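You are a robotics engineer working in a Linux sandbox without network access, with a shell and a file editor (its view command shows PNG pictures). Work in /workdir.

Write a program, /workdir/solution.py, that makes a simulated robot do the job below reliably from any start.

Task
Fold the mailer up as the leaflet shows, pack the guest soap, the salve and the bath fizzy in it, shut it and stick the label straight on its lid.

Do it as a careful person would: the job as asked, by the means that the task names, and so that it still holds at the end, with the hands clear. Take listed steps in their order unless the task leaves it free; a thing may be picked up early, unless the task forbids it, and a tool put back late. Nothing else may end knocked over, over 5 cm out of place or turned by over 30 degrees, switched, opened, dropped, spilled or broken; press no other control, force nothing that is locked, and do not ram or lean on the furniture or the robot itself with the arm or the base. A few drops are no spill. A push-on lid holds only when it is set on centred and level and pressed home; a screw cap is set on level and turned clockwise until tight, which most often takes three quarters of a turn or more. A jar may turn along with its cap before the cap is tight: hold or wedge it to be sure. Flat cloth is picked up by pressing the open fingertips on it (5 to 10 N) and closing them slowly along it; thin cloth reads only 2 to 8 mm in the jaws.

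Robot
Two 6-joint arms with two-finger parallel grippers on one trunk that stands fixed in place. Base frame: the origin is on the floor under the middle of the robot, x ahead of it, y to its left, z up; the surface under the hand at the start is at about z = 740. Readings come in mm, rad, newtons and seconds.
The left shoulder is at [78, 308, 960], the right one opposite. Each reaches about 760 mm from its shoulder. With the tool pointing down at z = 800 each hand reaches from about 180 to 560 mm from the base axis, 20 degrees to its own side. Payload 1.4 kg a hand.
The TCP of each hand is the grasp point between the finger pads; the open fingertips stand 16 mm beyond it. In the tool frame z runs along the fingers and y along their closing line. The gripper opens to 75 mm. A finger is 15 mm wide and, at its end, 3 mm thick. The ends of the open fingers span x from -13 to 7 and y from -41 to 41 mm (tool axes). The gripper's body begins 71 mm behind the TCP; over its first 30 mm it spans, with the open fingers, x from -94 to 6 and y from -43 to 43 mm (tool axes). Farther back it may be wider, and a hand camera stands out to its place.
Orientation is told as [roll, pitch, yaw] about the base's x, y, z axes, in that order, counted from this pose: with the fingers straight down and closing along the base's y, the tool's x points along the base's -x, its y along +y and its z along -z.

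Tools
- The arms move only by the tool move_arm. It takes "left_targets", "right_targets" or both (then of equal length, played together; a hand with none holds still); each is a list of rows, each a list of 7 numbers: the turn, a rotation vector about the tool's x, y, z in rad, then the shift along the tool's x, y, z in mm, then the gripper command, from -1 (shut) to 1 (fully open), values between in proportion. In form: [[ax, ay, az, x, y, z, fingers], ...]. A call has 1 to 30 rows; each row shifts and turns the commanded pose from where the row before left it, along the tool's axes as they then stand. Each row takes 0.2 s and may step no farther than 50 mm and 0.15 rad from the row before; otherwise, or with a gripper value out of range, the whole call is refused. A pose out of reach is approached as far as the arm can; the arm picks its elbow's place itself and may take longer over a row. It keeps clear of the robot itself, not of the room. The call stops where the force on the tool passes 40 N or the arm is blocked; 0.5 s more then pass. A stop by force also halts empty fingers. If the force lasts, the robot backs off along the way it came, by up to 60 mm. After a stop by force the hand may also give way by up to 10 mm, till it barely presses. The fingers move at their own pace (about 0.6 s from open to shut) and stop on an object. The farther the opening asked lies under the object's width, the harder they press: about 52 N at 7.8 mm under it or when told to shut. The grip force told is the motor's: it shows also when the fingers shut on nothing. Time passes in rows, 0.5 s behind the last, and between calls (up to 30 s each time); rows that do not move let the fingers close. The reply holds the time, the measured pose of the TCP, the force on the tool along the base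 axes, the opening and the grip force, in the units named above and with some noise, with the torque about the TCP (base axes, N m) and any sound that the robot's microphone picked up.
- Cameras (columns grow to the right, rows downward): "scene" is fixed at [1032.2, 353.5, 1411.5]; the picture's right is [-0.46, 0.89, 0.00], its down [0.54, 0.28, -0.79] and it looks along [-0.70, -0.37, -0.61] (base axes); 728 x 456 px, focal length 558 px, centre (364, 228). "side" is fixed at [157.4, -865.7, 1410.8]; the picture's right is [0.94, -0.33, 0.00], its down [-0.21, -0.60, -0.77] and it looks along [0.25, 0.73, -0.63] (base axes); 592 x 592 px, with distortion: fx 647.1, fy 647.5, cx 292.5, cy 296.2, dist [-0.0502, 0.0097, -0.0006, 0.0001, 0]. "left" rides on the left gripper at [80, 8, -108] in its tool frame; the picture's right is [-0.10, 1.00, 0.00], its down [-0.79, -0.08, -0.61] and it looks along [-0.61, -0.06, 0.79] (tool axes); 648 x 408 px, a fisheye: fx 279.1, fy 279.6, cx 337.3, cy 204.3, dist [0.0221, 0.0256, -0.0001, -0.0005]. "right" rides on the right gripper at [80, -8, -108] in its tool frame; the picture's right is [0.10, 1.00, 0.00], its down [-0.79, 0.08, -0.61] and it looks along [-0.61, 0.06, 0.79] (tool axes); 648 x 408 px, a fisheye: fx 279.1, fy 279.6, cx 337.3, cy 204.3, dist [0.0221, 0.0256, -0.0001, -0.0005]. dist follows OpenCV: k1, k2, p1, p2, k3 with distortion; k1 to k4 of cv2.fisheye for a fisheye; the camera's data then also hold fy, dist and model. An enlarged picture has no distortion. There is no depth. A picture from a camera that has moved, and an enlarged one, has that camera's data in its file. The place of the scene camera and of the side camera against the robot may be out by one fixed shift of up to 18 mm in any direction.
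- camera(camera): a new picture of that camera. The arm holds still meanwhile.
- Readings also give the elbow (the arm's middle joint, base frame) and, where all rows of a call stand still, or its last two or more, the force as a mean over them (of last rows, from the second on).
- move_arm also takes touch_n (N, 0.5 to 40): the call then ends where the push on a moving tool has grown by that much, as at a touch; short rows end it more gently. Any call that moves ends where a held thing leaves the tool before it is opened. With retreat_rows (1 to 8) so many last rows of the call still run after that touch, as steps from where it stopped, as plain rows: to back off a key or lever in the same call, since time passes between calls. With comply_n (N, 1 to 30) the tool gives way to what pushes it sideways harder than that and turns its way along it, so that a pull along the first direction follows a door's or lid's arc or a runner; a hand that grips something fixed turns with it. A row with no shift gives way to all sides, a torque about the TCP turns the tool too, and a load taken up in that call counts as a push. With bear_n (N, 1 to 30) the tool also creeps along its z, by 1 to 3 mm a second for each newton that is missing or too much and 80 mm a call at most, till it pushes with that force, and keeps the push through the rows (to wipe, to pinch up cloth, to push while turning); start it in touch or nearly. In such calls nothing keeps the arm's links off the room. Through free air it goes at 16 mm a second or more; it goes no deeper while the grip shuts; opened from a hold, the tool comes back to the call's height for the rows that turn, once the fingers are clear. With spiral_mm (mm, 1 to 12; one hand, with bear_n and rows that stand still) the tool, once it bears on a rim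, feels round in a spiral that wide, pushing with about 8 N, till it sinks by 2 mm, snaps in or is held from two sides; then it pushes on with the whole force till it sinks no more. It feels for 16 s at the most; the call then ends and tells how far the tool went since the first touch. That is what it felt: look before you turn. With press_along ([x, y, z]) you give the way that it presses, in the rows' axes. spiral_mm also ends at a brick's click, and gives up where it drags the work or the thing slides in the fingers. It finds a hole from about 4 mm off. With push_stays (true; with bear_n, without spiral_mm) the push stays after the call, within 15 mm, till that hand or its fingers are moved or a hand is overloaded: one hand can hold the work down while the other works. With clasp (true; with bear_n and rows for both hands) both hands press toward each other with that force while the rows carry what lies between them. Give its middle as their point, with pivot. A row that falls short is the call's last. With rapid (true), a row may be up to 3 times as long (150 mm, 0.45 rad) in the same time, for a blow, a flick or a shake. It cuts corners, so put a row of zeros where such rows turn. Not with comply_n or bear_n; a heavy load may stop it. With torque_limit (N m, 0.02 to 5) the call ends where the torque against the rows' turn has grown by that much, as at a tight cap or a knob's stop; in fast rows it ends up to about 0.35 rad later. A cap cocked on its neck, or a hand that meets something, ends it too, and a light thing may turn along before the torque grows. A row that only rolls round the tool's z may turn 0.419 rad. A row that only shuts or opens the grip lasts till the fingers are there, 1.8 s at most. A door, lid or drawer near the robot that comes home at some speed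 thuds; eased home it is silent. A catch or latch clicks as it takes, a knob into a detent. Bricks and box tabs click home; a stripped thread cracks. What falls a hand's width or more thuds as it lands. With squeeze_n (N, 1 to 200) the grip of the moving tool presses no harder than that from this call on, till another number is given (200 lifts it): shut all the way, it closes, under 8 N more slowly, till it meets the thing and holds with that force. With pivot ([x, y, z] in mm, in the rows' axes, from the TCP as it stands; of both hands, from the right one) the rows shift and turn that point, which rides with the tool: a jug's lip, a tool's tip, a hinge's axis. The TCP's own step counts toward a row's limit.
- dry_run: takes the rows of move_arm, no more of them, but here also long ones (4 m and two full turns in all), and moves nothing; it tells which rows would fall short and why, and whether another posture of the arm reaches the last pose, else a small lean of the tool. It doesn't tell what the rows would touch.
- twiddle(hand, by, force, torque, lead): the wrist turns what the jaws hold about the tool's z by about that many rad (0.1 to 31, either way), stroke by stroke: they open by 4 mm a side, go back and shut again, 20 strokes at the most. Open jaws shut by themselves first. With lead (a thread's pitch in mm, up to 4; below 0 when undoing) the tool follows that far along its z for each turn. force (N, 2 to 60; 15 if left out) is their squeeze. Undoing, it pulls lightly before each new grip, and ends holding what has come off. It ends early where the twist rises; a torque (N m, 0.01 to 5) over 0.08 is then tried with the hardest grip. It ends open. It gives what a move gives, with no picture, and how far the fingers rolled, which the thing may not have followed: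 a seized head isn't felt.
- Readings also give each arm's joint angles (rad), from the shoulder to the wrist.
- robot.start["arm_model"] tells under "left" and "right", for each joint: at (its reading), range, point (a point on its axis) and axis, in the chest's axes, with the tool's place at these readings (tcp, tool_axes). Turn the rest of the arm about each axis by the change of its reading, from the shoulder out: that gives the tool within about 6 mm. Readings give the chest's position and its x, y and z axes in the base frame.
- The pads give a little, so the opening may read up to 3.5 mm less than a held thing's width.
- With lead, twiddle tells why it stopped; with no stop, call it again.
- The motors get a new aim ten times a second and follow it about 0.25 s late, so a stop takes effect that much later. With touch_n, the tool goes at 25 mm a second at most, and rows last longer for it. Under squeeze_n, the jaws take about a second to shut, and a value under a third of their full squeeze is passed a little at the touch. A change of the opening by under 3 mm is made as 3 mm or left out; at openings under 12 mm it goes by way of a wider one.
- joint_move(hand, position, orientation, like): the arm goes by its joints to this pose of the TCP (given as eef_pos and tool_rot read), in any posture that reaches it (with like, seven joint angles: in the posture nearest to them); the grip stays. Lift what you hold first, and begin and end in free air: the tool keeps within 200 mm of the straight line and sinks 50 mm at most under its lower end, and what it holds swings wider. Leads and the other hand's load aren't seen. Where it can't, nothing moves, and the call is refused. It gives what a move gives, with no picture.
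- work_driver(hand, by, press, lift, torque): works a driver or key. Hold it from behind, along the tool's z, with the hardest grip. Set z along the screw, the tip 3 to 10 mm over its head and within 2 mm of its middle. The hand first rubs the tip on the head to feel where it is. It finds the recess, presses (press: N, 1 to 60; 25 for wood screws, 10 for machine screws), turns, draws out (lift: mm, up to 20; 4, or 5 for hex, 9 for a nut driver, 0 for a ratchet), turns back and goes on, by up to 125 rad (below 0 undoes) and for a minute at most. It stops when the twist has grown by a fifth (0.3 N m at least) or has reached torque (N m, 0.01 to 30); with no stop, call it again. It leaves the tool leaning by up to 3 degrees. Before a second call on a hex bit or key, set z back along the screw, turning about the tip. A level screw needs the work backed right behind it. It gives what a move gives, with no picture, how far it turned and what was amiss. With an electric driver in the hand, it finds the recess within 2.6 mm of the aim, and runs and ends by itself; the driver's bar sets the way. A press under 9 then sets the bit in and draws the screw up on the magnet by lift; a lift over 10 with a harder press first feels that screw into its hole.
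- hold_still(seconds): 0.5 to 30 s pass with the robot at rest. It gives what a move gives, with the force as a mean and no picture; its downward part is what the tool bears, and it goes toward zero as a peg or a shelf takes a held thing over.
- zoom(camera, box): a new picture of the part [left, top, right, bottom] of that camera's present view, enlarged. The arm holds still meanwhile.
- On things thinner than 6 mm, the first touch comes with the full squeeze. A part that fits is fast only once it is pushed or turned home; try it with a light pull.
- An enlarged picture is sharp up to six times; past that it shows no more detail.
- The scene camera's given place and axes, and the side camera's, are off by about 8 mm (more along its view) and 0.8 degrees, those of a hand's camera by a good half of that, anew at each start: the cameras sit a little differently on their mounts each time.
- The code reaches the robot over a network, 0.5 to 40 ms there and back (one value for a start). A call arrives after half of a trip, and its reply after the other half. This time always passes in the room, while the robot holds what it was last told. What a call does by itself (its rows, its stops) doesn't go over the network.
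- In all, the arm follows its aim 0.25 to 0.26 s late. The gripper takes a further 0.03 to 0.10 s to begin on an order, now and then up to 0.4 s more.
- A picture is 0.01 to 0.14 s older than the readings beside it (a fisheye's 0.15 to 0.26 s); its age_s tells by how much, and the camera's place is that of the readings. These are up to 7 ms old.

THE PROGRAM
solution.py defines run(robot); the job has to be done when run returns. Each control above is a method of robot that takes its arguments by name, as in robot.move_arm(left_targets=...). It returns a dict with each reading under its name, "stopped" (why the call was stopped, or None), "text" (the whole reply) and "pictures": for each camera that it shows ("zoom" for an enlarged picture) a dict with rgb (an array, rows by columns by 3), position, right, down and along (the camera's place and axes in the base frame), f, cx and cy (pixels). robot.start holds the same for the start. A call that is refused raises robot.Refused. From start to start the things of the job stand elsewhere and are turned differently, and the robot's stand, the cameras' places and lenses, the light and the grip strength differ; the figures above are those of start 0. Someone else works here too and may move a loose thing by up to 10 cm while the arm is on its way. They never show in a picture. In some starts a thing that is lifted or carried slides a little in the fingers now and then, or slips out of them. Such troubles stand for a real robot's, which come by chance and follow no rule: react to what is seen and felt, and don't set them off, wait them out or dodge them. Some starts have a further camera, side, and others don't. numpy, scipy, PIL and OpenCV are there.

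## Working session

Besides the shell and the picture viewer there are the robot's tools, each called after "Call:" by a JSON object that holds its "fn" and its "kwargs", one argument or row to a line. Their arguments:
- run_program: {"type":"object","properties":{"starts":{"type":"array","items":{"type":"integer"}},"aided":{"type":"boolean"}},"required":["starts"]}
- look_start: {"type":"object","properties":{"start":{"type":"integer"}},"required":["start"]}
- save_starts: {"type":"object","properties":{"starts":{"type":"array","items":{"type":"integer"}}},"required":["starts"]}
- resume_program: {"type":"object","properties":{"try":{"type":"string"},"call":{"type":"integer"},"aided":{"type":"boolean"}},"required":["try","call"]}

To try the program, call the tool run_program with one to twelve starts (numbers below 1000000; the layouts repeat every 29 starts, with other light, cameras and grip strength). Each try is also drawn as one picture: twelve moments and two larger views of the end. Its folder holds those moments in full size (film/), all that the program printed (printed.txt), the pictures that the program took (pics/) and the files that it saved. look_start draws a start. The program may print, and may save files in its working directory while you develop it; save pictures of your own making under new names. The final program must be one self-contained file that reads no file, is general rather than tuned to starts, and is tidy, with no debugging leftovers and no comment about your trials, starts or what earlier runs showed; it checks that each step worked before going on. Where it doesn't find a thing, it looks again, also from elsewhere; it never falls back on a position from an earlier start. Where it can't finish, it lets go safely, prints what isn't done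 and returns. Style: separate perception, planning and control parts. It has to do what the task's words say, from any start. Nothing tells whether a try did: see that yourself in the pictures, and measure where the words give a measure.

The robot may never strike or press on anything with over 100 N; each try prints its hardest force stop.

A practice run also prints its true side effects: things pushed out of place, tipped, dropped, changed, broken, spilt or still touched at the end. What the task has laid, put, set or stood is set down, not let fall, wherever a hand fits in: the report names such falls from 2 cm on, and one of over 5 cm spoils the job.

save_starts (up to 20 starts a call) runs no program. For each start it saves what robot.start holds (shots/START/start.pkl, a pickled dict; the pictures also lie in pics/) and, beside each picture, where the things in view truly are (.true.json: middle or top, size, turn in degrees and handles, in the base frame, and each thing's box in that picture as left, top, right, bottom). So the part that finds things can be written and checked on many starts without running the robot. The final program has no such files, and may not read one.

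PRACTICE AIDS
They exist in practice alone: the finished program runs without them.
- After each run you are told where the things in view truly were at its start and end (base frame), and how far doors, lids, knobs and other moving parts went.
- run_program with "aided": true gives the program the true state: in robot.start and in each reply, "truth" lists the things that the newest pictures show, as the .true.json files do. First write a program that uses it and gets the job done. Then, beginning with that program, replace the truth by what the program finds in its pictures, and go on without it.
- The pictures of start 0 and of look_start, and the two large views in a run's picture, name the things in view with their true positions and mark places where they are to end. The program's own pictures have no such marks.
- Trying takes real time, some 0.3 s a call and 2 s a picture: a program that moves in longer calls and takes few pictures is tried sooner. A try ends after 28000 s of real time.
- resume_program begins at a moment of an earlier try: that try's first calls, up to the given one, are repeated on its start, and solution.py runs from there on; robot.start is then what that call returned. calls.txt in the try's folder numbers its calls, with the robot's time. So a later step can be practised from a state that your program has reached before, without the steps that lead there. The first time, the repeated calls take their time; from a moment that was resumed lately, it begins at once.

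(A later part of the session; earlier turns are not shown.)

Call:
{"fn": "resume_program", "kwargs": {
  "try": "079_start7",
  "call": 487,
  "aided": true
}}

```text
start 7: the program ran to its end; ended at 745 s after 39 calls; force stops 0; side effects: wj label is still touched; picture: runs/082_start7/film.png
truly, at the start (base frame, mm): mailer middle [421.0, -43.0, 741.0], turned -95.0 degrees; guest soap middle [693.0, 312.0, 757.0], turned -30.0 degrees; mailer inside top [425.0, -43.0, 743.0], turned -95.0 degrees; salve middle [627.0, 271.0, 756.0], turned -38.0 degrees; bath fizzy middle [657.0, 195.0, 756.0], turned 147.0 degrees; label middle [602.0, -473.0, 815.0], turned -65.0 degrees; body wash bottle middle [299.0, 617.0, 1155.0], turned 3.0 degrees; mailer right front ear middle [328.0, -155.0, 741.0], turned to -0.0 degrees (shut 90.0, open 0.0); mailer front wall middle [336.0, -36.0, 741.0], turned to 0.0 degrees (shut 90.0, open 0.0); body wash bottle middle [241.0, 663.0, 1155.0], turned 1.0 degrees; mailer right outer wall middle [411.0, -170.0, 741.0], turned to -0.0 degrees (shut 90.0, open 0.0); mailer right wall top middle [408.0, -202.0, 741.0], turned to 0.0 degrees (shut 90.0, open 0.0); body wash bottle middle [418.0, 618.0, 1155.0], turned -3.0 degrees; body wash bottle middle [359.0, 663.0, 1155.0], turned -1.0 degrees; body lotion bottle middle [299.0, 616.0, 842.0], turned 0.0 degrees; mailer right inner wall middle [406.0, -234.0, 741.0], turned to 0.0 degrees (shut 90.0, open 0.0)
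truly, at the end (base frame, mm): mailer middle [416.0, 14.0, 741.0], turned -91.0 degrees; guest soap middle [417.0, 18.0, 755.0], turned -1.0 degrees; mailer inside top [420.0, 14.0, 743.0], turned -91.0 degrees; label middle [596.0, -474.0, 880.0], turned -65.0 degrees; label feeder middle [636.0, -457.0, 777.0], turned -65.0 degrees; mailer left lid wing middle [415.0, 102.0, 816.0], turned to 88.8 degrees (shut 90.0, open 0.0); mailer left wall top middle [417.0, 110.0, 800.0], turned to 80.3 degrees (shut 90.0, open 0.0); mailer left outer wall middle [417.0, 113.0, 771.0], turned to 89.6 degrees (shut 90.0, open 0.0); mailer tuck flap middle [359.0, 15.0, 858.0], turned to 54.8 degrees (shut 90.0, open 0.0); body lotion bottle middle [299.0, 616.0, 842.0], turned 0.0 degrees; body wash bottle middle [299.0, 617.0, 1155.0], turned 3.0 degrees; mailer lid middle [427.0, 14.0, 833.0], turned to 51.6 degrees (shut 90.0, open 0.0); body lotion bottle middle [417.0, 614.0, 842.0], turned 1.0 degrees; body lotion bottle middle [182.0, 611.0, 842.0], turned 1.0 degrees; body wash bottle middle [418.0, 618.0, 1155.0], turned -3.0 degrees; mailer front wall middle [360.0, 15.0, 770.0], turned to 91.0 degrees (shut 90.0, open 0.0)
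truly, parts that move: mailer right front ear turns from 90 (shut) to 0 (open) degrees: -0 at the start, -0 to -0 on the way, -0 at the end; mailer front wall turns from 90 (shut) to 0 (open) degrees: 0 at the start, 0 to 91 on the way, 91 at the end; mailer right outer wall turns from 90 (shut) to 0 (open) degrees: -0 at the start, -0 to 89.6 on the way, 89.6 at the end; mailer right wall top turns from 90 (shut) to 0 (open) degrees: 0 at the start, 0 to 83.1 on the way, 83.1 at the end; mailer right inner wall turns from 90 (shut) to 0 (open) degrees: 0 at the start, 0 to 0 on the way, 0 at the end; mailer left lid wing turns from 90 (shut) to 0 (open) degrees: 88.8 at the start, 88.8 to 88.8 on the way, 88.8 at the end; mailer left wall top turns from 90 (shut) to 0 (open) degrees: 80.3 at the start, 80.3 to 80.3 on the way, 80.3 at the end; mailer right lid wing turns from 90 (shut) to 0 (open) degrees: 98.4 at the start, 98.4 to 98.4 on the way, 98.4 at the end
```

```bash
cd /workdir && ./last.sh 4 380 | grep -v '^left_\|^chest'
```

```text
runs/082_start7 14:45
(array([2.9, 1.4, 4.1]), (1.7), 713.8)
clock: 714.5
right_eef_pos: [308.6, -308.7, 978.2]
right_tool_rot: [-0.02, -0.094, -0.058]
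right_contact_force: [0.8, 0.9, 0.9]
right_ft_torque: [0.01, -0.01, -0.06]
right_finger_gap: 0.0
right_grip_force: 44.9
right_joint angles: [-0.026, -0.009, 0.0, 1.827, 1.229, 1.593, 0.031]
right_elbow: [78.0, -300.0, 1224.0]
(array([ 0.9, -0.2,  0.5]), (0.3), 714.5)
(array([ 0.8, -0.2,  0.5]), (0.3), 715.5)
    plan_label ((18.73621651898699), (24, -30, 0), (30, -30, 0)) 0.1s
    find_label {'label': '584,-473,-64'} 0.2s
    find_label {'label': '588,-476,-65'} 0.1s
#501 t732  R(507,131,82) F(0,0,2) g28.0 |  | off 0,0,0 z0 tilt0
0 [ -7.5 -64.    7.5] [ -7.5 -65.1   7.1] (array([-0.9, -0.4, -0.4]), (0.4), 732.8)
(array([-0.9, -0.7, -0.4]), (0.4), 733.5)
relook [ 0.5 -6.   0. ]
#505 t735  R(494,159,77) F(-0,-4,4) g28.0 |  | off 0,0,0 z0 tilt0
1 [ -7.5 -34.   -0.5] [ -7. -34.   2.] (array([ 0.1, -0.4,  2.6]), (0.7), 735.9)
#510 t737  R(494,161,83) F(1,-1,-4) g0.3 |  | off 0,0,0 z0 tilt0
2 [ -7.5 -32.    6.5] [ -7.  -32.6   7.6] (array([-0.4, -0.6,  1.2]), (0.4), 738.0)
#515 t739  R(494,161,83) F(1,-2,-4) g0.3 |  | off 0,0,0 z0 tilt0
3 [ -7.5 -32.    6.5] [ -7.  -32.6   7.7] (array([-0.4, -0.6,  1.3]), (0.4), 739.9)
#517 t741  R(493,162,107) F(0,-0,-4) g0.3 |  | off 0,0,0 z0 tilt0
4 [ -7.5 -32.   31.5] [ -7.3 -30.8  31.9] (array([1.1, 0.4, 0.4]), (0.3), 742.0)
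#522 t744  R(496,157,158) F(1,4,-4) g0.3 |  | off 0,0,0 z0 tilt0
5 [ -7.5 -37.   81.5] [ -6.3 -37.1  82.6] (array([ 0.4, -1.1,  1.2]), (0.3), 744.9)
```

View /workdir/tmp/m.png

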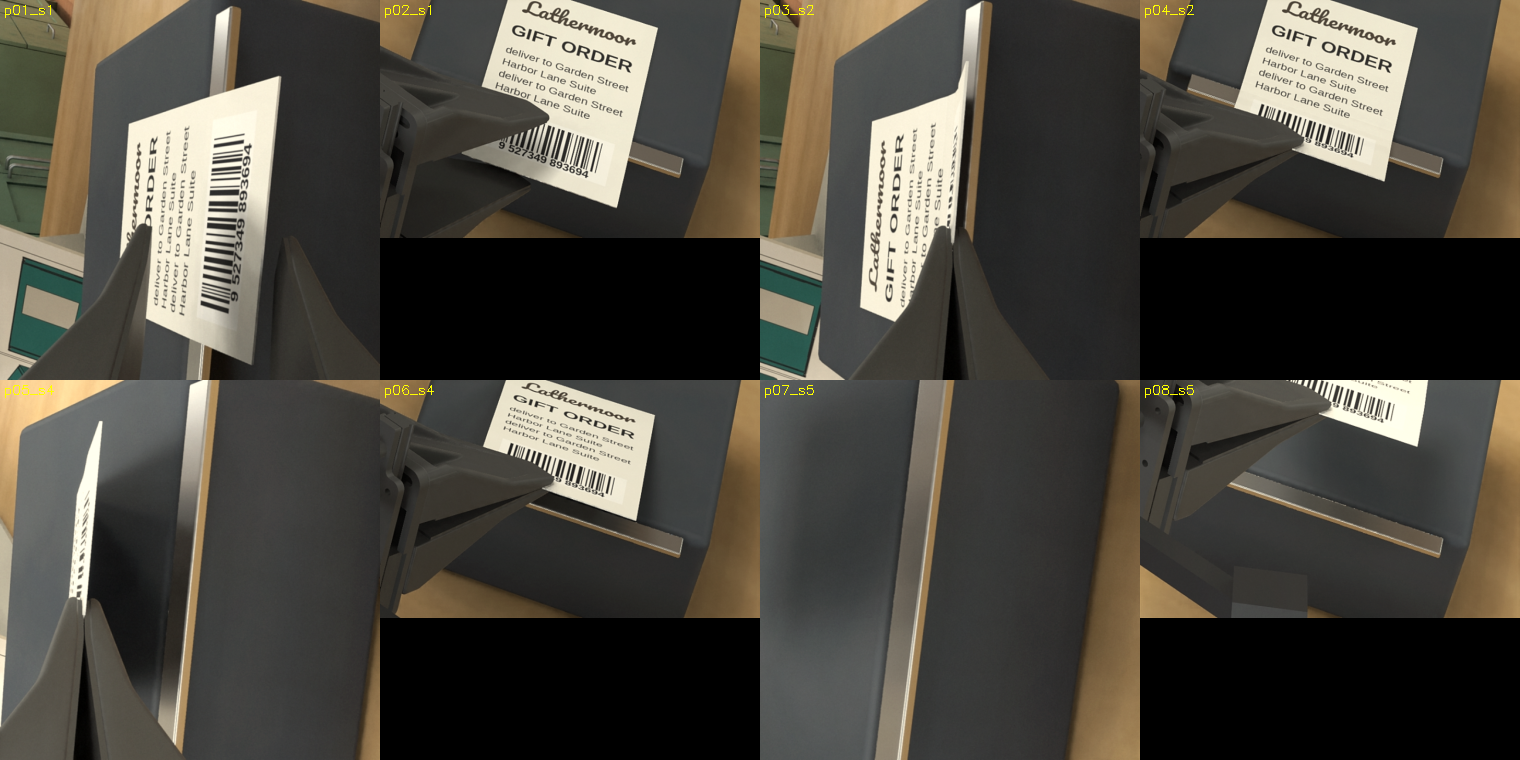

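```bash
cd /workdir && ./lg.sh 079 7 fold_flaps stick_label; echo; cat runs/080_start7/log.txt | cut -c1-170 | tail -50; cat exp/f2.py
```

```text
===== fold_flaps call 396
    plan_place lid 382,-49,-90 (10) -> 373,21,-91 (22) 1.2s
#403 move_box R(98,-18,23) F(-3,2,-1) g8.7 | off 2,0,1
#405 carry R(97,-19,26) F(0,1,-6) g8.7 | off 3,-1,1 z2 tilt1
#406 carry R(99,-18,22) F(5,-6,5) g8.7 | off 5,1,1
#407 let_go R(96,-53,107) F(1,1,-4) g29.7 | rt=83 | off 5,1,1
#413   observe move_box None 374,16,-91 moved 5,1,1  
#420 fold_flap L(-33,58,157) F(3,6,10) g2.2 | off 1,-1,1
#427   observe fold_flap right 373,15,-90 moved 1,-1,1  
#428 fold_flap R(58,48,126) F(3,-9,2) g0.0 | rf=168 
#429 held L(-33,61,156) F(-4,-5,6) g2.2 R(58,48,126) F(2,-6,2) g0.0 
#430 fold_flap R(149,9,220) F(-2,2,-2) g0.0 | rf=98 
#435   observe fold_flap right 374,14,-90 moved 1,1,0 rf=98 
#436 fold_flaps L(-61,61,223) F(-2,-2,-3) g40.3 
#444 fold_flap R(33,60,157) F(5,-7,2) g2.2 
#452 fold_flap L(-58,47,124) F(-2,-5,-1) g0.0 | lf=160 | off 0,3,-1
#453 held L(-58,46,124) F(-3,-4,1) g0.0 R(33,61,157) F(-1,5,8) g2.2 | off 0,3,-1
#454 fold_flap L(-150,8,219) F(1,0,-4) g0.0 | lf=94 | off 0,3,-1
#459   observe fold_flap left 378,14,-91 moved 0,3,-1 lf=94 
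===== fold_tuck call 460
#467 fold_tuck L(-88,28,99) F(-1,-2,2) g2.2 | lf=91 
#469 fold_tuck R(33,60,179) F(-2,6,1) g2.2 | off 0,1,1
#470 fold_tuck R(33,50,169) F(1,2,5) g2.2 | tuck=79 | off 3,1,1
#471 held L(-86,28,98) F(1,-1,3) g2.0 R(33,50,169) F(-1,3,3) g2.0 | off 3,1,1
#472 fold_tuck R(62,22,212) F(-5,4,0) g36.1 | tuck=44 | off 0,2,1
#474 fold_tuck R(38,51,150) F(3,-7,26) g36.7 | lf=89 tuck=117 | off 1,5,3
#475 fold_tuck L(-85,-21,120) F(3,3,-2) g19.9 | lid=32 | off 1,13,3 z16 tilt16
===== shut_lid call 477
#478 shut_lid R(34,-36,58) F(0,-1,22) g48.2 | tuck=42 front=91 lid=87 back=91 | off 1,21,0
#479 held L(-296,-91,220) F(1,-3,-2) g0.0 R(34,-36,58) F(1,0,22) g48.2 | tuck=37 | off 1,21,0
#480 shut_lid R(33,-44,148) F(0,0,-3) g48.2 | tuck=55 lid=52 | off 2,21,0
#486   observe shut_lid None 399,12,-91 moved 2,21,0 lid=90 
===== stick_label call 487

    plan_place lid 382,-49,-90 (10) -> 373,21,-91 (22) 1.8s
#402   observe move_box right 382,-49,-90 moved 0,0,0   0.1s
#403 t588 move_box R(97,-18,23) F(1,-1,1) g8.7 |  | off 3,0,1 z1 tilt0
#405 t590 carry R(97,-19,27) F(1,-2,-2) g8.7 |  | off 4,-1,1 z2 tilt1
#406 t592 carry R(98,-18,23) F(5,-5,4) g8.7 |  | off 4,0,1 z1 tilt0
#407 t595 let_go R(97,-52,107) F(2,-1,-2) g29.7 | rt=83 | off 4,0,1 z0 tilt0
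#413   observe move_box None 373,17,-91 moved 4,0,1   0.2s
#419   observe fold_flap left 373,17,-91 moved 0,0,0   0.1s
#420 t606 fold_flap L(-33,58,156) F(2,4,12) g2.2 |  | off 1,-1,1 z0 tilt0
#427   observe fold_flap right 372,16,-90 moved 1,-1,1   0.1s
#428 t617 fold_flap R(66,34,126) F(2,1,3) g0.0 | rf=134 | off -0,0,0 z1 tilt0
#429 t622 held L(-33,60,156) F(0,2,10) g2.2 R(66,34,126) F(3,-3,2) g0.0 |  | off -0,0,0 z1 tilt0
#430 t626 fold_flap R(158,16,219) F(-1,1,-3) g0.0 | rf=78 | off -0,0,0 z0 tilt0
#435   observe fold_flap right 372,16,-90 moved 0,0,0 rf=78  0.1s
REQ the right flap doesn't stay folded
#436 t629 fold_flaps L(-61,60,222) F(-1,-2,-3) g40.3 |  | off -0,0,0 z0 tilt0
#443   observe fold_flap right 372,16,-90 moved 0,0,0   0.1s
#444 t641 fold_flap R(34,60,157) F(5,-7,4) g2.2 |  | off -0,1,0 z0 tilt0
#451   observe fold_flap left 373,16,-90 moved 0,1,0   0.1s
#452 t652 fold_flap L(-66,31,125) F(-3,-7,2) g0.0 | lf=130 | off -0,0,0 z1 tilt0
#453 t658 held L(-66,31,125) F(-3,-6,1) g0.0 R(34,58,157) F(3,-4,4) g2.2 |  | off -0,0,0 z1 tilt0
#454 t661 fold_flap L(-158,14,217) F(1,-3,-3) g0.0 | lf=76 | off -0,0,0 z0 tilt0
#459   observe fold_flap left 373,16,-90 moved 0,0,0 lf=76  0.1s
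REQ the left flap doesn't stay folded
===== fold_tuck call 460
#466   observe fold_tuck left 373,16,-90 moved 0,0,0   0.1s
#467 t670 fold_tuck L(-87,29,98) F(-2,-3,3) g2.2 | lf=92 | off -0,0,0 z0 tilt0
#469 t674 fold_tuck R(35,60,178) F(-5,8,-0) g2.0 |  | off -0,1,0 z1 tilt0
#470 t677 fold_tuck R(38,51,169) F(-3,4,3) g2.0 | lf=89 tuck=79 | off 9,1,1 z1 tilt0
#471 t680 held L(-81,28,98) F(2,-4,1) g2.2 R(38,51,169) F(-2,5,3) g2.0 |  | off 9,1,1 z1 tilt0
#472 t683 fold_tuck R(63,23,212) F(-1,3,-0) g36.1 | tuck=44 | off 5,3,2 z0 tilt0
#474 t689 fold_tuck R(36,54,139) F(5,-6,2) g34.7 | tuck=141 | off 5,5,3 z0 tilt0
#475 t691 fold_tuck L(-83,-21,119) F(4,2,-4) g19.9 | lf=76 | off 5,5,3 z0 tilt0
===== shut_lid call 477
#478 t701 shut_lid R(32,-3,71) F(3,1,33) g49.0 | lid=28 tuck=112 rt=94 ri=86 | off 3,-32,-2 z15 tilt15
#479 t704 held L(-297,-80,220) F(0,-2,-2) g0.0 R(32,-3,71) F(3,-0,32) g49.0 |  | off 3,-32,-2 z14 tilt14
#480 t707 shut_lid R(32,-44,148) F(-3,3,-4) g47.6 | lid=2 tuck=103 | off 7,-86,0 z44 tilt4
#486   observe shut_lid None 306,-270,179 moved 285,-69,-91 lid=2  0.1s
REQ the lid doesn't stay shut
===== stick_label call 487
FINISHED
def run(robot):
    job=self=begin(robot); rig=job.rig
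    global fold_ear; fe=fold_ear
    fold_ear=lambda n,w,d: fe(n,w,133)
    global require; require=lambda c,t: c or say('REQ',t)
    steps(job,'stick_label')
```

```bash
cd /workdir && cat >> vw.py <<'E'
SHORT={'front wall':'front','back wall':'back','lid':'lid'}
def tname(n):
    n=n.replace('mailer ','')
    return SHORT.get(n,n.replace('wall top','top').replace(' wall','').replace('lid wing','flap').replace('lid ','').replace('tuck flap','tuck'))
def abbr(n): return ''.join(w[0] for w in n.split()) if ' ' in n else n
def observations(d):
    """lazy list of observations: dict(n,hand,names,tag,raw views)"""
    out={}
    with open(d+'/views.pkl','rb') as f:
        while True:
            try: x=pickle.load(f)
            except EOFError: break
            if x['obs']: out.setdefault(x['obs'][0],[]).append(x)
    return out
def decode(xs):
    V={}
    for x in xs:
        v=View.__new__(View); v.__dict__.update(x); v.rgb=(cv2.imdecode(x['rgb'],1)*x['gain']).astype(np.float32); V[x['cam']]=v
    return V
def true_state(V):
    v0=list(V.values())[0]
    T={t['name']:t for v in V.values() for t in v.truth}; m=T.get('mailer')
    P={tname(n):t for n,t in T.items() if 'now' in t}; A={n:t['now'] for n,t in P.items()}|{'pitch':m['tilt']}; B=on_table(*m['centre'][:2],m['yaw'])
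    for w in('front','back'):
        ears=[n for n in P if n.endswith(w+' ear') or w=='back' and 'flap' in n]
        if w not in P and ears:
            def err(a):
                fr=panel_frames(v0.angles|A|{w:a}); return sum(np.linalg.norm(apply(B@fr[n],[*(PANELS[n].outline.min(0)+PANELS[n].outline.max(0))/2,1.5])-P[n]['centre'])**2 for n in ears)
            A[w]=float(min(np.arange(0,140),key=err))
    return v0.gauge@B,A
def wire(v,box,angles,col=(255,0,0),im=None):
    im=np.clip(v.rgb,0,255).astype(np.uint8).copy() if im is None else im; fr=panel_frames(angles)
    for n,p in PANELS.items(): cv2.polylines(im,[np.round(16*v.pixels(apply(box@fr[n],rim(p.outline,1.5)))).astype(np.int32)],True,col,1,cv2.LINE_AA,4)
    return im
E
cat > tmp/o1.py <<'E'
from vw import *
O=observations('/workdir/runs/079_start7'); print([(n,x[0]['tag'],x[0]['obs'][1]) for n,x in O.items()])
ims=[]
for n in map(int,sys.argv[1:]):
    n=min(O,key=lambda k:abs(k-n)); V=decode(O[n]); B,A=true_state(V); print(n,{c:tuple(v.size) for c,v in V.items()},V['scene'].focal,V['scene'].angles,A)
    ims+=[v.rgb for v in V.values()]
montage(ims,len(V),480)
E
./py tmp/o1.py 150 230 455
```

```text
[(95, 'place_blank', None), (104, 'place_blank', None), (114, 'bend_flap_up', 'right'), (124, 'bend_flap_up', 'right'), (132, 'bend_flap_up', 'right'), (142, 'bend_flap_up', 'right'), (151, 'raise_walls', 'right'), (165, 'raise_walls', 'left'), (182, 'set_walls', 'left'), (189, 'take_front_wall', 'left'), (201, 'fold_ears', 'right'), (210, 'fold_ears', 'right'), (218, 'fold_right_ears', 'right'), (229, 'fold_ears', 'left'), (238, 'fold_ears', 'left'), (247, 'fold_left_ears', 'left'), (257, 'raise_side', 'right'), (270, 'roll_side', 'right'), (285, 'raise_side', 'left'), (298, 'roll_side', 'left'), (315, 'latch_side',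 'left'), (331, 'latch_side', 'right'), (351, 'set_down', 'left'), (368, 'set_down', 'left'), (386, 'set_down', 'left'), (397, 'move_box', 'right'), (408, 'move_box', None), (414, 'fold_flap', 'left'), (422, 'fold_flap', 'right'), (430, 'fold_flap', 'right'), (438, 'fold_flap', 'right'), (446, 'fold_flap', 'left'), (454, 'fold_flap', 'left'), (461, 'fold_tuck', 'left'), (481, 'shut_lid', None)]
151 {'scene': (np.int64(728), np.int64(456)), 'right': (np.int64(648), np.int64(408)), 'left': (np.int64(648), np.int64(408)), 'side': (np.int64(592), np.int64(592))} [1208.8 1208.8] {'right flap': 11.0} {'right flap': 11.0, 'front': 0.0, 'right back ear': 0.0, 'back': 0.0, 'left outer': 0.0, 'left front ear': 0.0, 'lid': -0.0, 'right outer': 0.0, 'right front ear': 0.0, 'left top': -0.0, 'left back ear': 0.0, 'tuck': 0.0, 'pitch': 0}
229 {'scene': (np.int64(728), np.int64(456)), 'right': (np.int64(648), np.int64(408)), 'left': (np.int64(648), np.int64(408)), 'side': (np.int64(592), np.int64(592))} [902.6 902.6] {'right flap': 6, 'back': 87, 'pitch': 0, 'front': 88.9, 'right front ear': 83.12, 'right back ear': 79.3} {'right front ear': 90.4, 'right back ear': 78.8, 'right outer': 0.0, 'right flap': 7.1, 'left front ear': -0.5, 'right top': 0.0, 'front': 88.9, 'back': 85.2, 'lid': 0.1, 'right inner': 0.0, 'pitch': 0}
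454 {'scene': (np.int64(728), np.int64(456)), 'right': (np.int64(648), np.int64(408)), 'left': (np.int64(648), np.int64(408)), 'side': (np.int64(592), np.int64(592))} [1147.3 1147.3] {'right flap': 98.5, 'back': 85.0, 'pitch': 0, 'front': 87.0, 'right front ear': 90, 'right back ear': 90, 'left front ear': 90, 'left back ear': 90, 'right outer': 90, 'right top': 90, 'right inner': 90, 'left outer': 90, 'left top': 90, 'left inner': 90, 'left flap': 95} {'tuck': 0.8, 'lid': -0.2, 'right flap': 98.5, 'right top': 83.1, 'left flap': 94.0, 'back': 89.4, 'right back ear': 89.5, 'right inner': 96.2, 'right outer': 89.5, 'right front ear': 89.5, 'pitch': 0, 'front': 91.0}
```

View /workdir/tmp/m.png

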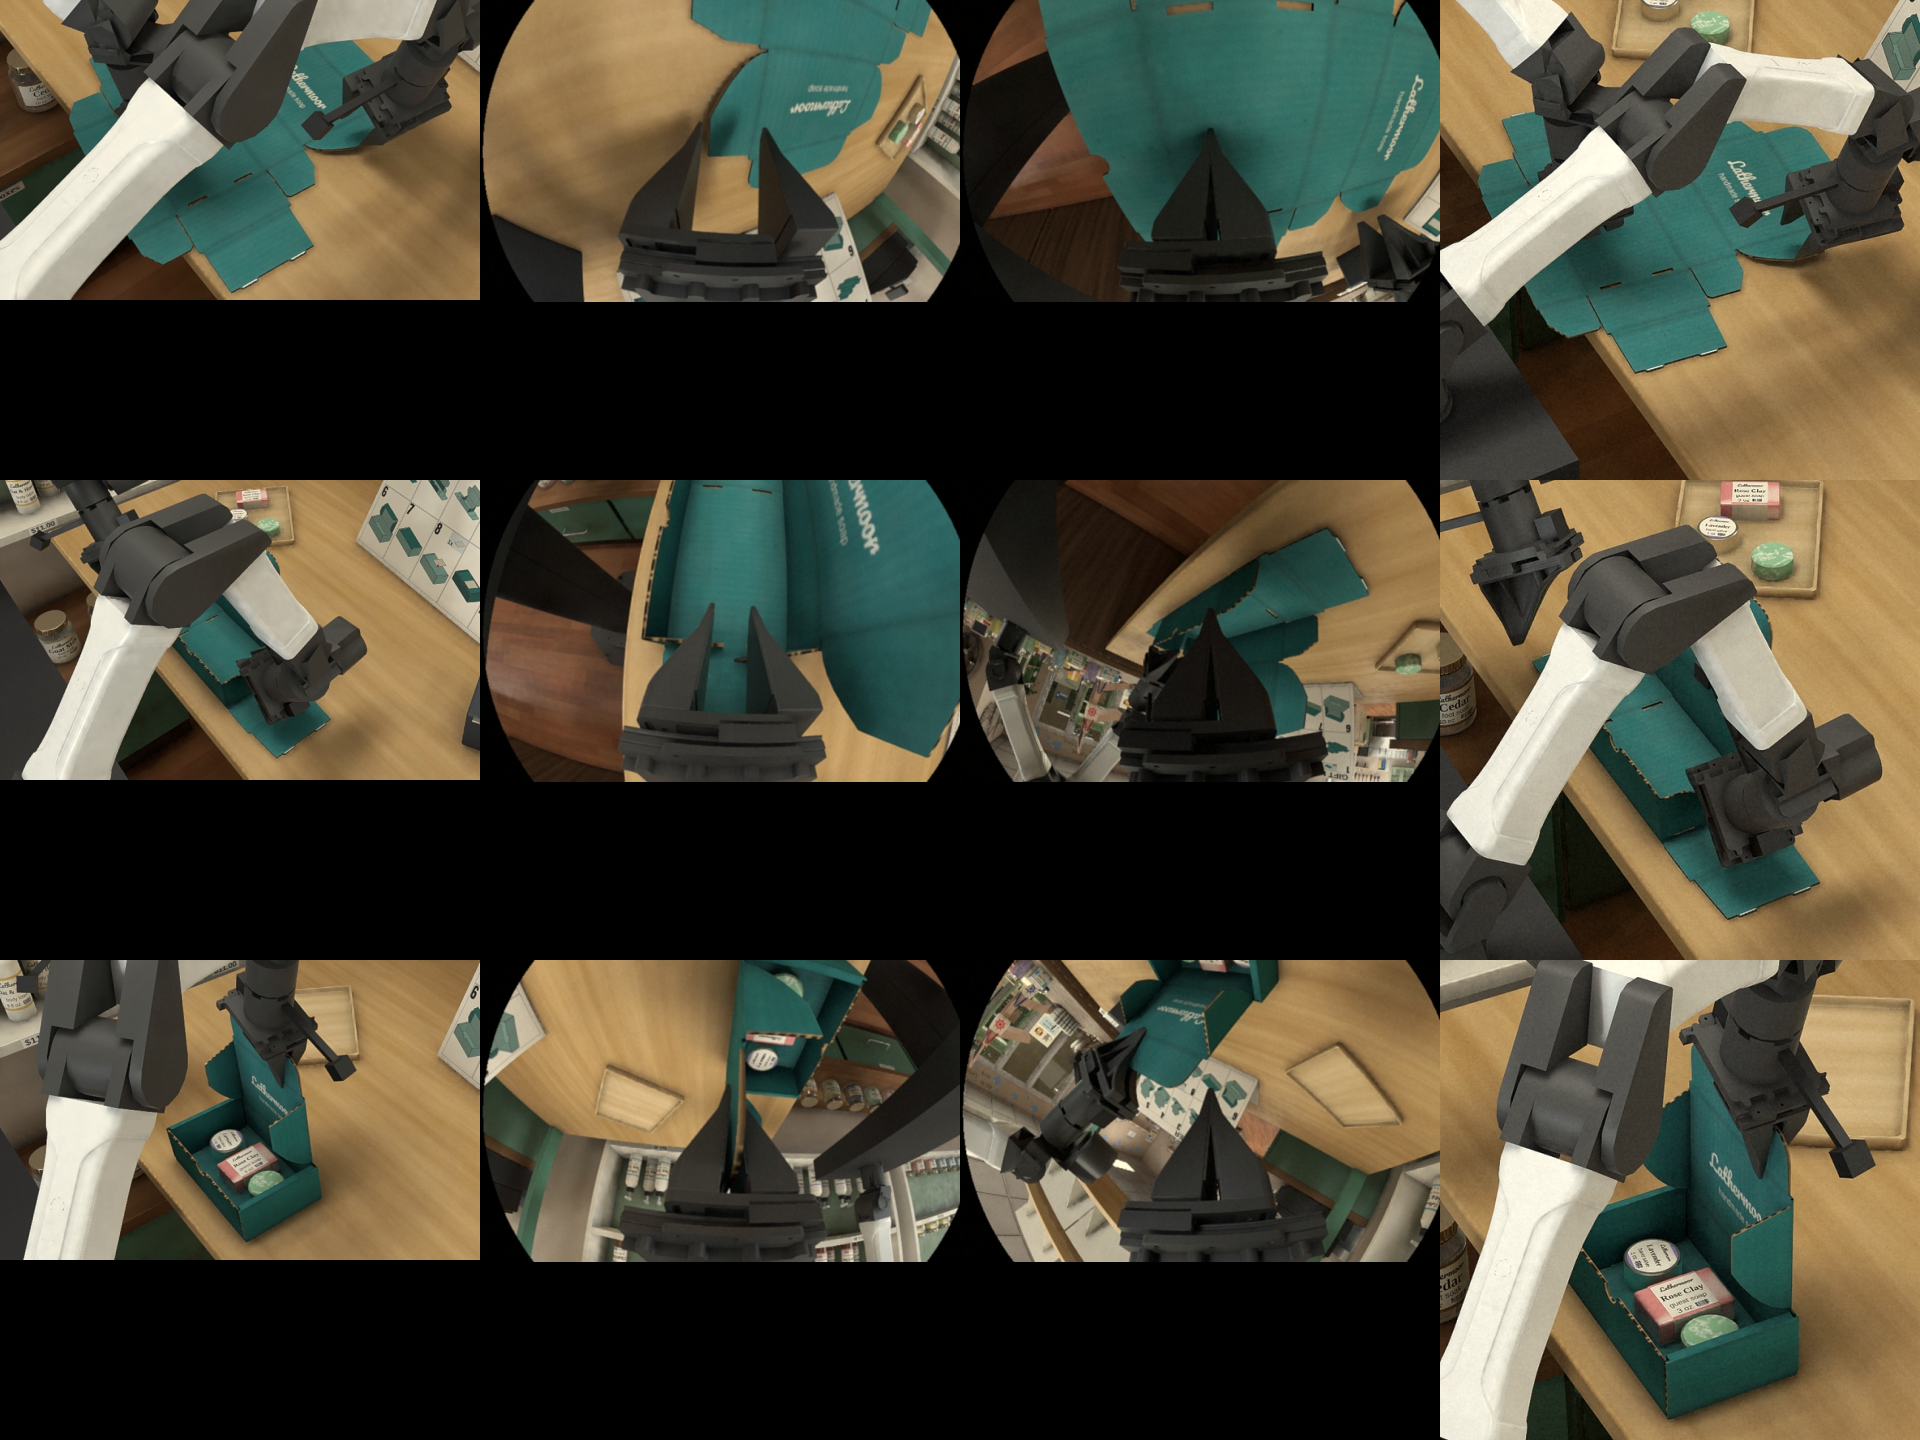

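```bash
cd /workdir && cat > tmp/e.py <<'E'
from rep import *
rep('src/30_view.py','''def teal_borders(view):
    """Subpixel points where teal card ends against the wooden table."""''','''def teal_borders(view, width=9):
    """Subpixel points, with their normals, where teal card ends against so many pixels of wood or cut edge."""''',
'return np.zeros((0, 2))','return np.zeros((2, 0, 2))',
'np.arange(-4, 9.01, 0.5)','np.arange(-4, width + 0.1, 0.5)',
'''    return (points + shift[:, None] * normals)[is_wood(beyond) & (cross > 3) & (cross < 14)]''',
'''    return np.array([points + shift[:, None] * normals, normals])[:, is_wood(beyond) & (cross > 3) & (cross < 14)]''',
'borders = teal_borders(view)','borders, _ = teal_borders(view)')
rep('src/00_head.py','from scipy.spatial.distance','from scipy.spatial import cKDTree\nfrom scipy.spatial.distance')
E
./py tmp/e.py
cat > src/34_folded.py <<'E'
class BlankEdges:
    """Points along the edges of the blank's panels, and which of them a camera can see."""

    ORIGIN = np.array([-240, -130])

    def __init__(self):
        self.map = np.full((420, 480), -1, np.int16)
        loops = [(0, slot[::int(np.sign(slot[0].prod()))][::-1]) for slot in SLOTS]
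        for index, panel in enumerate(PANELS.values()):
            cv2.fillPoly(self.map, [np.round(panel.outline - self.ORIGIN).astype(np.int32)], index)
            loops.append((index, panel.outline))
        rims = [rim(loop, 0, 6) for _, loop in loops]
        steps = np.vstack([np.roll(points, -1, 0) - points for points in rims])
        self.panel = np.repeat([index for index, _ in loops], [len(points) for points in rims])
        self.points, self.along = np.vstack(rims) + steps / 2, unit(steps)

    def seen_from(self, view, frames):
        """The panel, the place on the face that looks at the camera and the normal in the picture, for open edges."""
        eyes = np.array([apply(inverse(frame), view.pose[:3, 3]) for frame in frames])
        facing = unit(eyes[self.panel] - self.points - (0, 0, CARD / 2))[:, 2:]
        points = self.points + (facing > 0) * (0, 0, CARD)
        here, further, outside = (carried(frames[self.panel], points + shift)
                                  for shift in (0, self.along, 2.5 * np.cross(self.along, (0, 0, 1))))
        pixels = view.pixels(here)
        seen = view.shows(pixels) & (np.abs(facing[:, 0]) > 0.1)
        for index, (frame, eye) in enumerate(zip(frames, eyes)):
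            rays = apply(inverse(frame), outside) - eye
            share = (CARD / 2 - eye[2]) / (rays[:, 2] + 1e-9)
            cells = np.clip(np.round((eye + share[:, None] * rays)[:, :2] - self.ORIGIN), 0, (479, 419)).astype(int)
            seen &= (self.map[cells[:, 1], cells[:, 0]] != index) | (share < 0) | ((share - 1) * np.linalg.norm(rays, axis=1) > 8)
        normals = unit(view.pixels(further) - pixels)[:, ::-1] * (-1, 1) * np.sign(facing)
        return self.panel[seen], points[seen], normals[seen]


EDGES = BlankEdges()
CREASES = ["pitch", *list(PANELS)[1:]]
PANEL_RIMS = [rim(panel.outline, CARD / 2, 25) for panel in PANELS.values()]


def carried(frames, points):
    """Each point as its own frame carries it."""
    return np.einsum("nij,nj->ni", frames[:, :3, :3], points) + frames[:, :3, 3]


class MailerFit:
    """Fits the mailer's place and creases to pictures, starting from what is expected.

    The unknowns are counted in units of how far each may be off.  The cameras' poses are among
    them, but the camera of the hand that is about to act is taken at its word.
    """

    def __init__(self, views, box, angles, hand, loose):
        self.views, self.box = list(views.values()), box
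        self.expected = np.array([angles.get(name, 0.0) for name in CREASES])
        self.spread = np.r_[20, 20, 8, [20 if name in loose else 1 if name == "pitch" else 3 for name in CREASES]]
        self.camera_spread = np.array([(0.5, 0.5, 1.5, 0.004, 0.004, 0.004) if name == hand else
                                       (2, 2, 2, 0.007, 0.007, 0.007) if name in HANDS else (2, 2, 2, 0, 0, 0)
                                       for name in views])
        self.x = np.zeros(self.spread.size + self.camera_spread.size)
        self.silhouette = Silhouette(self.views, ("teal", "wood"))

    def state(self, x):
        change = x[:self.spread.size] * self.spread
        return moved(self.box, *change[:3]), dict(zip(CREASES, self.expected + change[3:]))

    def frames(self, x):
        box, angles = self.state(x)
        return box @ np.array(list(panel_frames(angles).values()))

    def body(self, x):
        return [*map(apply, self.frames(x), PANEL_RIMS)]

    def cover(self):
        """Roughly: the mailer is laid over as much teal and as little wood as can be."""
        free = np.eye(self.x.size)[np.flatnonzero(self.spread > 3)]
        self.x = climb(lambda x: self.silhouette.score(self.body(x @ free)) - 1500 * np.abs(x).sum(),
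                       free @ self.x, np.full(len(free), 0.8), 3) @ free

    def project(self, x, edges):
        frames = self.frames(x)
        slips = x[self.spread.size:].reshape(-1, 6) * self.camera_spread
        for view, slip, (panels, points, *_) in zip(self.views, slips, edges):
            rays = (carried(frames[panels], points) - view.pose[:3, 3] + slip[:3]) @ rotation(slip[3:])
            yield view.pixels(view.pose[:3, 3] + rays), np.linalg.norm(rays, axis=1) / view.focal[0]

    def sharpen(self):
        """Exactly: its edges are drawn to the nearest borders of teal that face the same way."""
        borders = [np.concatenate([teal_borders(view, 3), np.full((2, 1, 2), 1e4)], 1) for view in self.views]
        trees = [cKDTree(np.c_[points, 12 * normals]) for points, normals in borders]
        for tolerance in (5, 4, 3, 2, 2, 1.5, 1, 1):
            edges = [EDGES.seen_from(view, self.frames(self.x)) for view in self.views]
            targets, weights = [], []
            for (pixels, scale), (*_, normals), border, tree in zip(self.project(self.x, edges), edges, borders, trees):
                nearest, facing = border[:, tree.query(np.c_[pixels, 12 * normals])[1]]
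                targets.append(nearest)
                weights.append(((facing * normals).sum(1) > 0.85)
                               / (1 + (np.linalg.norm(nearest - pixels, axis=1) * scale / (2 * tolerance)) ** 4))

            def misfit(x):
                return np.concatenate([((pixels - target) * edge[2]).sum(1) * scale * weight / tolerance ** 0.5
                                       for (pixels, scale), target, edge, weight in zip(self.project(x, edges), targets, edges, weights)] + [x])

            now = misfit(self.x)
            slopes = np.array([misfit(self.x + step) - now for step in 0.01 * np.eye(self.x.size)]).T / 0.01
            self.x = self.x - np.linalg.lstsq(slopes, now, rcond=None)[0]
        self.support = [round(w.sum()) for w in weights]
        self.doubt = np.sqrt(np.diag(np.linalg.inv(slopes.T @ slopes)))[:self.spread.size] * self.spread
        self.debug = edges, weights


E
cat > tmp/o2.py <<'E'
from vw import *
def fmt(v,d=1): return ','.join(f'{x:.{d}f}' for x in v)
def show(f,V):
    ims=[]; edges,W=f.debug
    for v,(px,_),w in zip(f.views,f.project(f.x,edges),W):
        im=np.clip(v.rgb,0,255).astype(np.uint8).copy()
        for p,k in zip(px,w): cv2.circle(im,tuple(np.round(p*16).astype(int)),24,(255,0,0) if k<.5 else (255,255,0),-1,cv2.LINE_AA,4)
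        ims.append(im)
    return ims
if __name__=='__main__':
    O=observations('/workdir/runs/'+sys.argv[1]); sel=[int(a) for a in sys.argv[2:] if a.isdigit()]; ims=[]
    for n in sel or O:
        V=decode(O[n]); B,A=true_state(V); v=V['scene']; _,hand,names=v.obs
        if 'noside' in sys.argv: V.pop('side',0)
        t=time.time(); f=MailerFit(V,v.box,v.angles,hand,names); f.cover(); b0,a0=f.state(f.x); t1=time.time(); f.sharpen(); b,a=f.state(f.x); D=dict(zip(CREASES,f.doubt[3:]))
        print(n,v.tag[:12],(hand or '-')[0],'was',fmt(place_of(inverse(B)@v.box),0),'cov',fmt(place_of(inverse(B)@b0),0),'ERR',fmt(place_of(inverse(B)@b)),' '.join(f'{abbr(k)}={v.angles.get(k,0):.0f}>{a0[k]:.0f}>{a[k]:.1f}~{D[k]:.1f}({A.get(k)})' for k in names),f.support,f'{f.silhouette.share(f.body(f.x)):.2f} {t1-t:.1f}+{time.time()-t1:.1f}s')
        if sel: ims+=show(f,V)
    if ims: montage(ims,len(V) if len(sel)>1 else 2,480 if len(sel)>1 else 650)
E
./py tmp/o2.py 079_start7
```

```text
95 place_blank - was 0,0,-0 cov 0,0,-0 ERR -0.3,0.9,0.0  [165, 0, 95, 187] 1.00 0.1+0.3s
104 place_blank - was -12,34,2 cov -1,0,-0 ERR 0.4,-0.3,-0.3  [185, 140, 163, 166] 1.00 0.2+0.3s
114 bend_flap_up r was 0,0,0 cov 2,0,0 ERR 2.1,7.7,-0.3  [167, 81, 84, 160] 0.96 0.1+0.3s
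124 bend_flap_up r was 0,0,0 cov 0,0,-1 ERR 2.2,8.8,-0.3 rf=30>4>0.0~0.5(0.0) [169, 131, 131, 158] 0.97 0.2+0.3s
132 bend_flap_up r was 0,0,0 cov 2,0,0 ERR 1.8,7.8,-0.3  [168, 85, 85, 158] 0.95 0.1+0.3s
142 bend_flap_up r was 0,0,0 cov -0,2,-1 ERR 2.3,8.4,-0.3 rf=30>16>11.3~0.5(11.0) [165, 124, 132, 141] 0.97 0.2+0.3s
151 raise_walls r was 0,0,0 cov 0,0,0 ERR 2.1,6.3,-0.3  [127, 129, 100, 133] 0.98 0.1+0.3s
165 raise_walls l was 7,-22,2 cov -10,1,1 ERR -5.5,-0.8,-0.2 pitch=14>14>12.4~0.2(13) back=38>42>33.5~0.8(37.0) [53, 66, 65, 96] 0.96 0.2+0.3s
182 set_walls l was 2,13,1 cov 0,-2,0 ERR 0.3,-0.5,-0.3 front=56>58>54.1~0.6(54.7) back=58>58>57.9~0.6(57.0) [62, 52, 90, 97] 0.99 0.2+0.3s
189 take_front_w l was 0,0,-0 cov 0,0,-0 ERR -1.2,-0.5,-0.3  [65, 49, 96, 97] 0.99 0.1+0.3s
201 fold_ears r was -3,-6,-1 cov -0,-0,-0 ERR -0.5,-1.7,-0.6 front=88>90>86.8~0.6(88.9) [174, 153, 62, 193] 0.99 0.2+0.3s
210 fold_ears r was 2,-3,-1 cov 2,1,-0 ERR 3.7,3.2,-0.3 back=57>57>56.6~0.4(56.0) [142, 128, 55, 190] 0.98 0.2+0.3s
218 fold_right_e r was -1,1,1 cov 1,-1,0 ERR 2.0,-1.5,-0.3 back=56>50>49.2~0.6(50.0) rfe=83>83>80.3~4.0(None) rbe=83>83>66.8~4.4(79.3) [146, 119, 63, 176] 0.99 0.2+0.3s
229 fold_ears l was -0,1,0 cov -2,1,0 ERR -1.0,0.4,-0.3 front=89>91>92.6~1.3(88.9) [91, 36, 126, 102] 0.99 0.1+0.3s
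238 fold_ears l was 0,-3,1 cov -2,1,-1 ERR -1.0,-0.4,-0.5 back=87>87>85.7~0.8(85.2) [97, 38, 102, 97] 0.98 0.2+0.3s
247 fold_left_ea l was 1,1,0 cov -1,-1,0 ERR -0.3,-0.9,-0.0  [93, 37, 175, 98] 0.98 0.1+0.3s
257 raise_side r was 0,-1,0 cov 0,-1,0 ERR 1.2,-2.2,0.1 front=89>89>86.8~0.3(88.8) back=85>85>83.7~0.5(85.2) [99, 150, 127, 110] 0.98 0.1+0.3s
270 roll_side r was -0,-4,-2 cov 0,-0,-0 ERR -1.5,-1.4,-0.5  [119, 144, 80, 109] 0.98 0.1+0.3s
285 raise_side l was 2,1,0 cov 0,1,-1 ERR 4.8,-3.2,-0.9 front=89>89>86.7~0.3(87.0) back=85>83>85.2~0.4(85.0) [180, 113, 120, 168] 0.97 0.2+0.3s
298 roll_side l was -2,1,0 cov 0,1,0 ERR 3.7,-2.4,-1.1  [192, 103, 103, 152] 0.97 0.1+0.3s
315 latch_side l was -3,1,0 cov 1,1,0 ERR 1.1,1.1,-0.1  [194, 151, 66, 172] 0.97 0.1+0.3s
331 latch_side r was -2,4,1 cov -2,0,-1 ERR 0.2,0.0,-0.3  [155, 127, 102, 151] 0.99 0.2+0.3s
351 set_down l was 0,0,0 cov 0,-2,0 ERR 1.4,-1.2,-0.2  [103, 163, 136, 143] 0.98 0.1+0.3s
368 set_down l was 0,0,0 cov 2,0,0 ERR 0.4,-0.1,-0.2  [106, 172, 83, 140] 0.97 0.1+0.3s
386 set_down l was 0,0,0 cov 0,0,-1 ERR 1.2,-0.0,-0.3  [103, 162, 18, 142] 0.99 0.1+0.3s
397 move_box r was 0,0,0 cov 0,-2,-1 ERR 1.7,-0.1,-0.3  [133, 188, 124, 127] 0.98 0.1+0.3s
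408 move_box - was -5,-1,-1 cov 1,1,-1 ERR -0.1,1.1,-0.9  [141, 167, 130, 134] 0.98 0.2+0.3s
414 fold_flap l was 0,0,0 cov 0,-2,1 ERR 2.0,-0.3,-0.9  [139, 188, 44, 137] 0.97 0.1+0.3s
422 fold_flap r was -1,1,-1 cov -1,-7,-1 ERR -0.1,0.5,-0.9  [101, 80, 66, 86] 0.97 0.1+0.3s
430 fold_flap r was -1,-1,0 cov -1,-1,2 ERR 0.5,1.2,-0.3 rf=95>95>99.0~0.8(98.5) [131, 95, 69, 147] 0.98 0.1+0.3s
438 fold_flap r was 0,0,0 cov 0,-6,0 ERR 0.9,3.7,-0.3  [220, 51, 122, 155] 0.96 0.1+0.3s
446 fold_flap l was 0,-1,0 cov 0,-5,0 ERR 0.3,1.8,-0.3  [201, 99, 50, 166] 0.97 0.1+0.3s
454 fold_flap l was 0,-3,1 cov 0,-5,-1 ERR -0.9,1.3,-0.2 lf=95>95>91.9~0.8(94.0) [187, 112, 38, 154] 0.97 0.2+0.3s
461 fold_tuck l was 0,0,0 cov 0,-6,0 ERR -0.5,-1.0,-0.2  [178, 109, 79, 147] 0.97 0.1+0.3s
481 shut_lid - was -2,-21,0 cov 0,-3,2 ERR 0.3,-0.1,-0.3 lid=90>58>49.5~0.3(None) [136, 171, 113, 155] 0.99 0.2+0.3s
```

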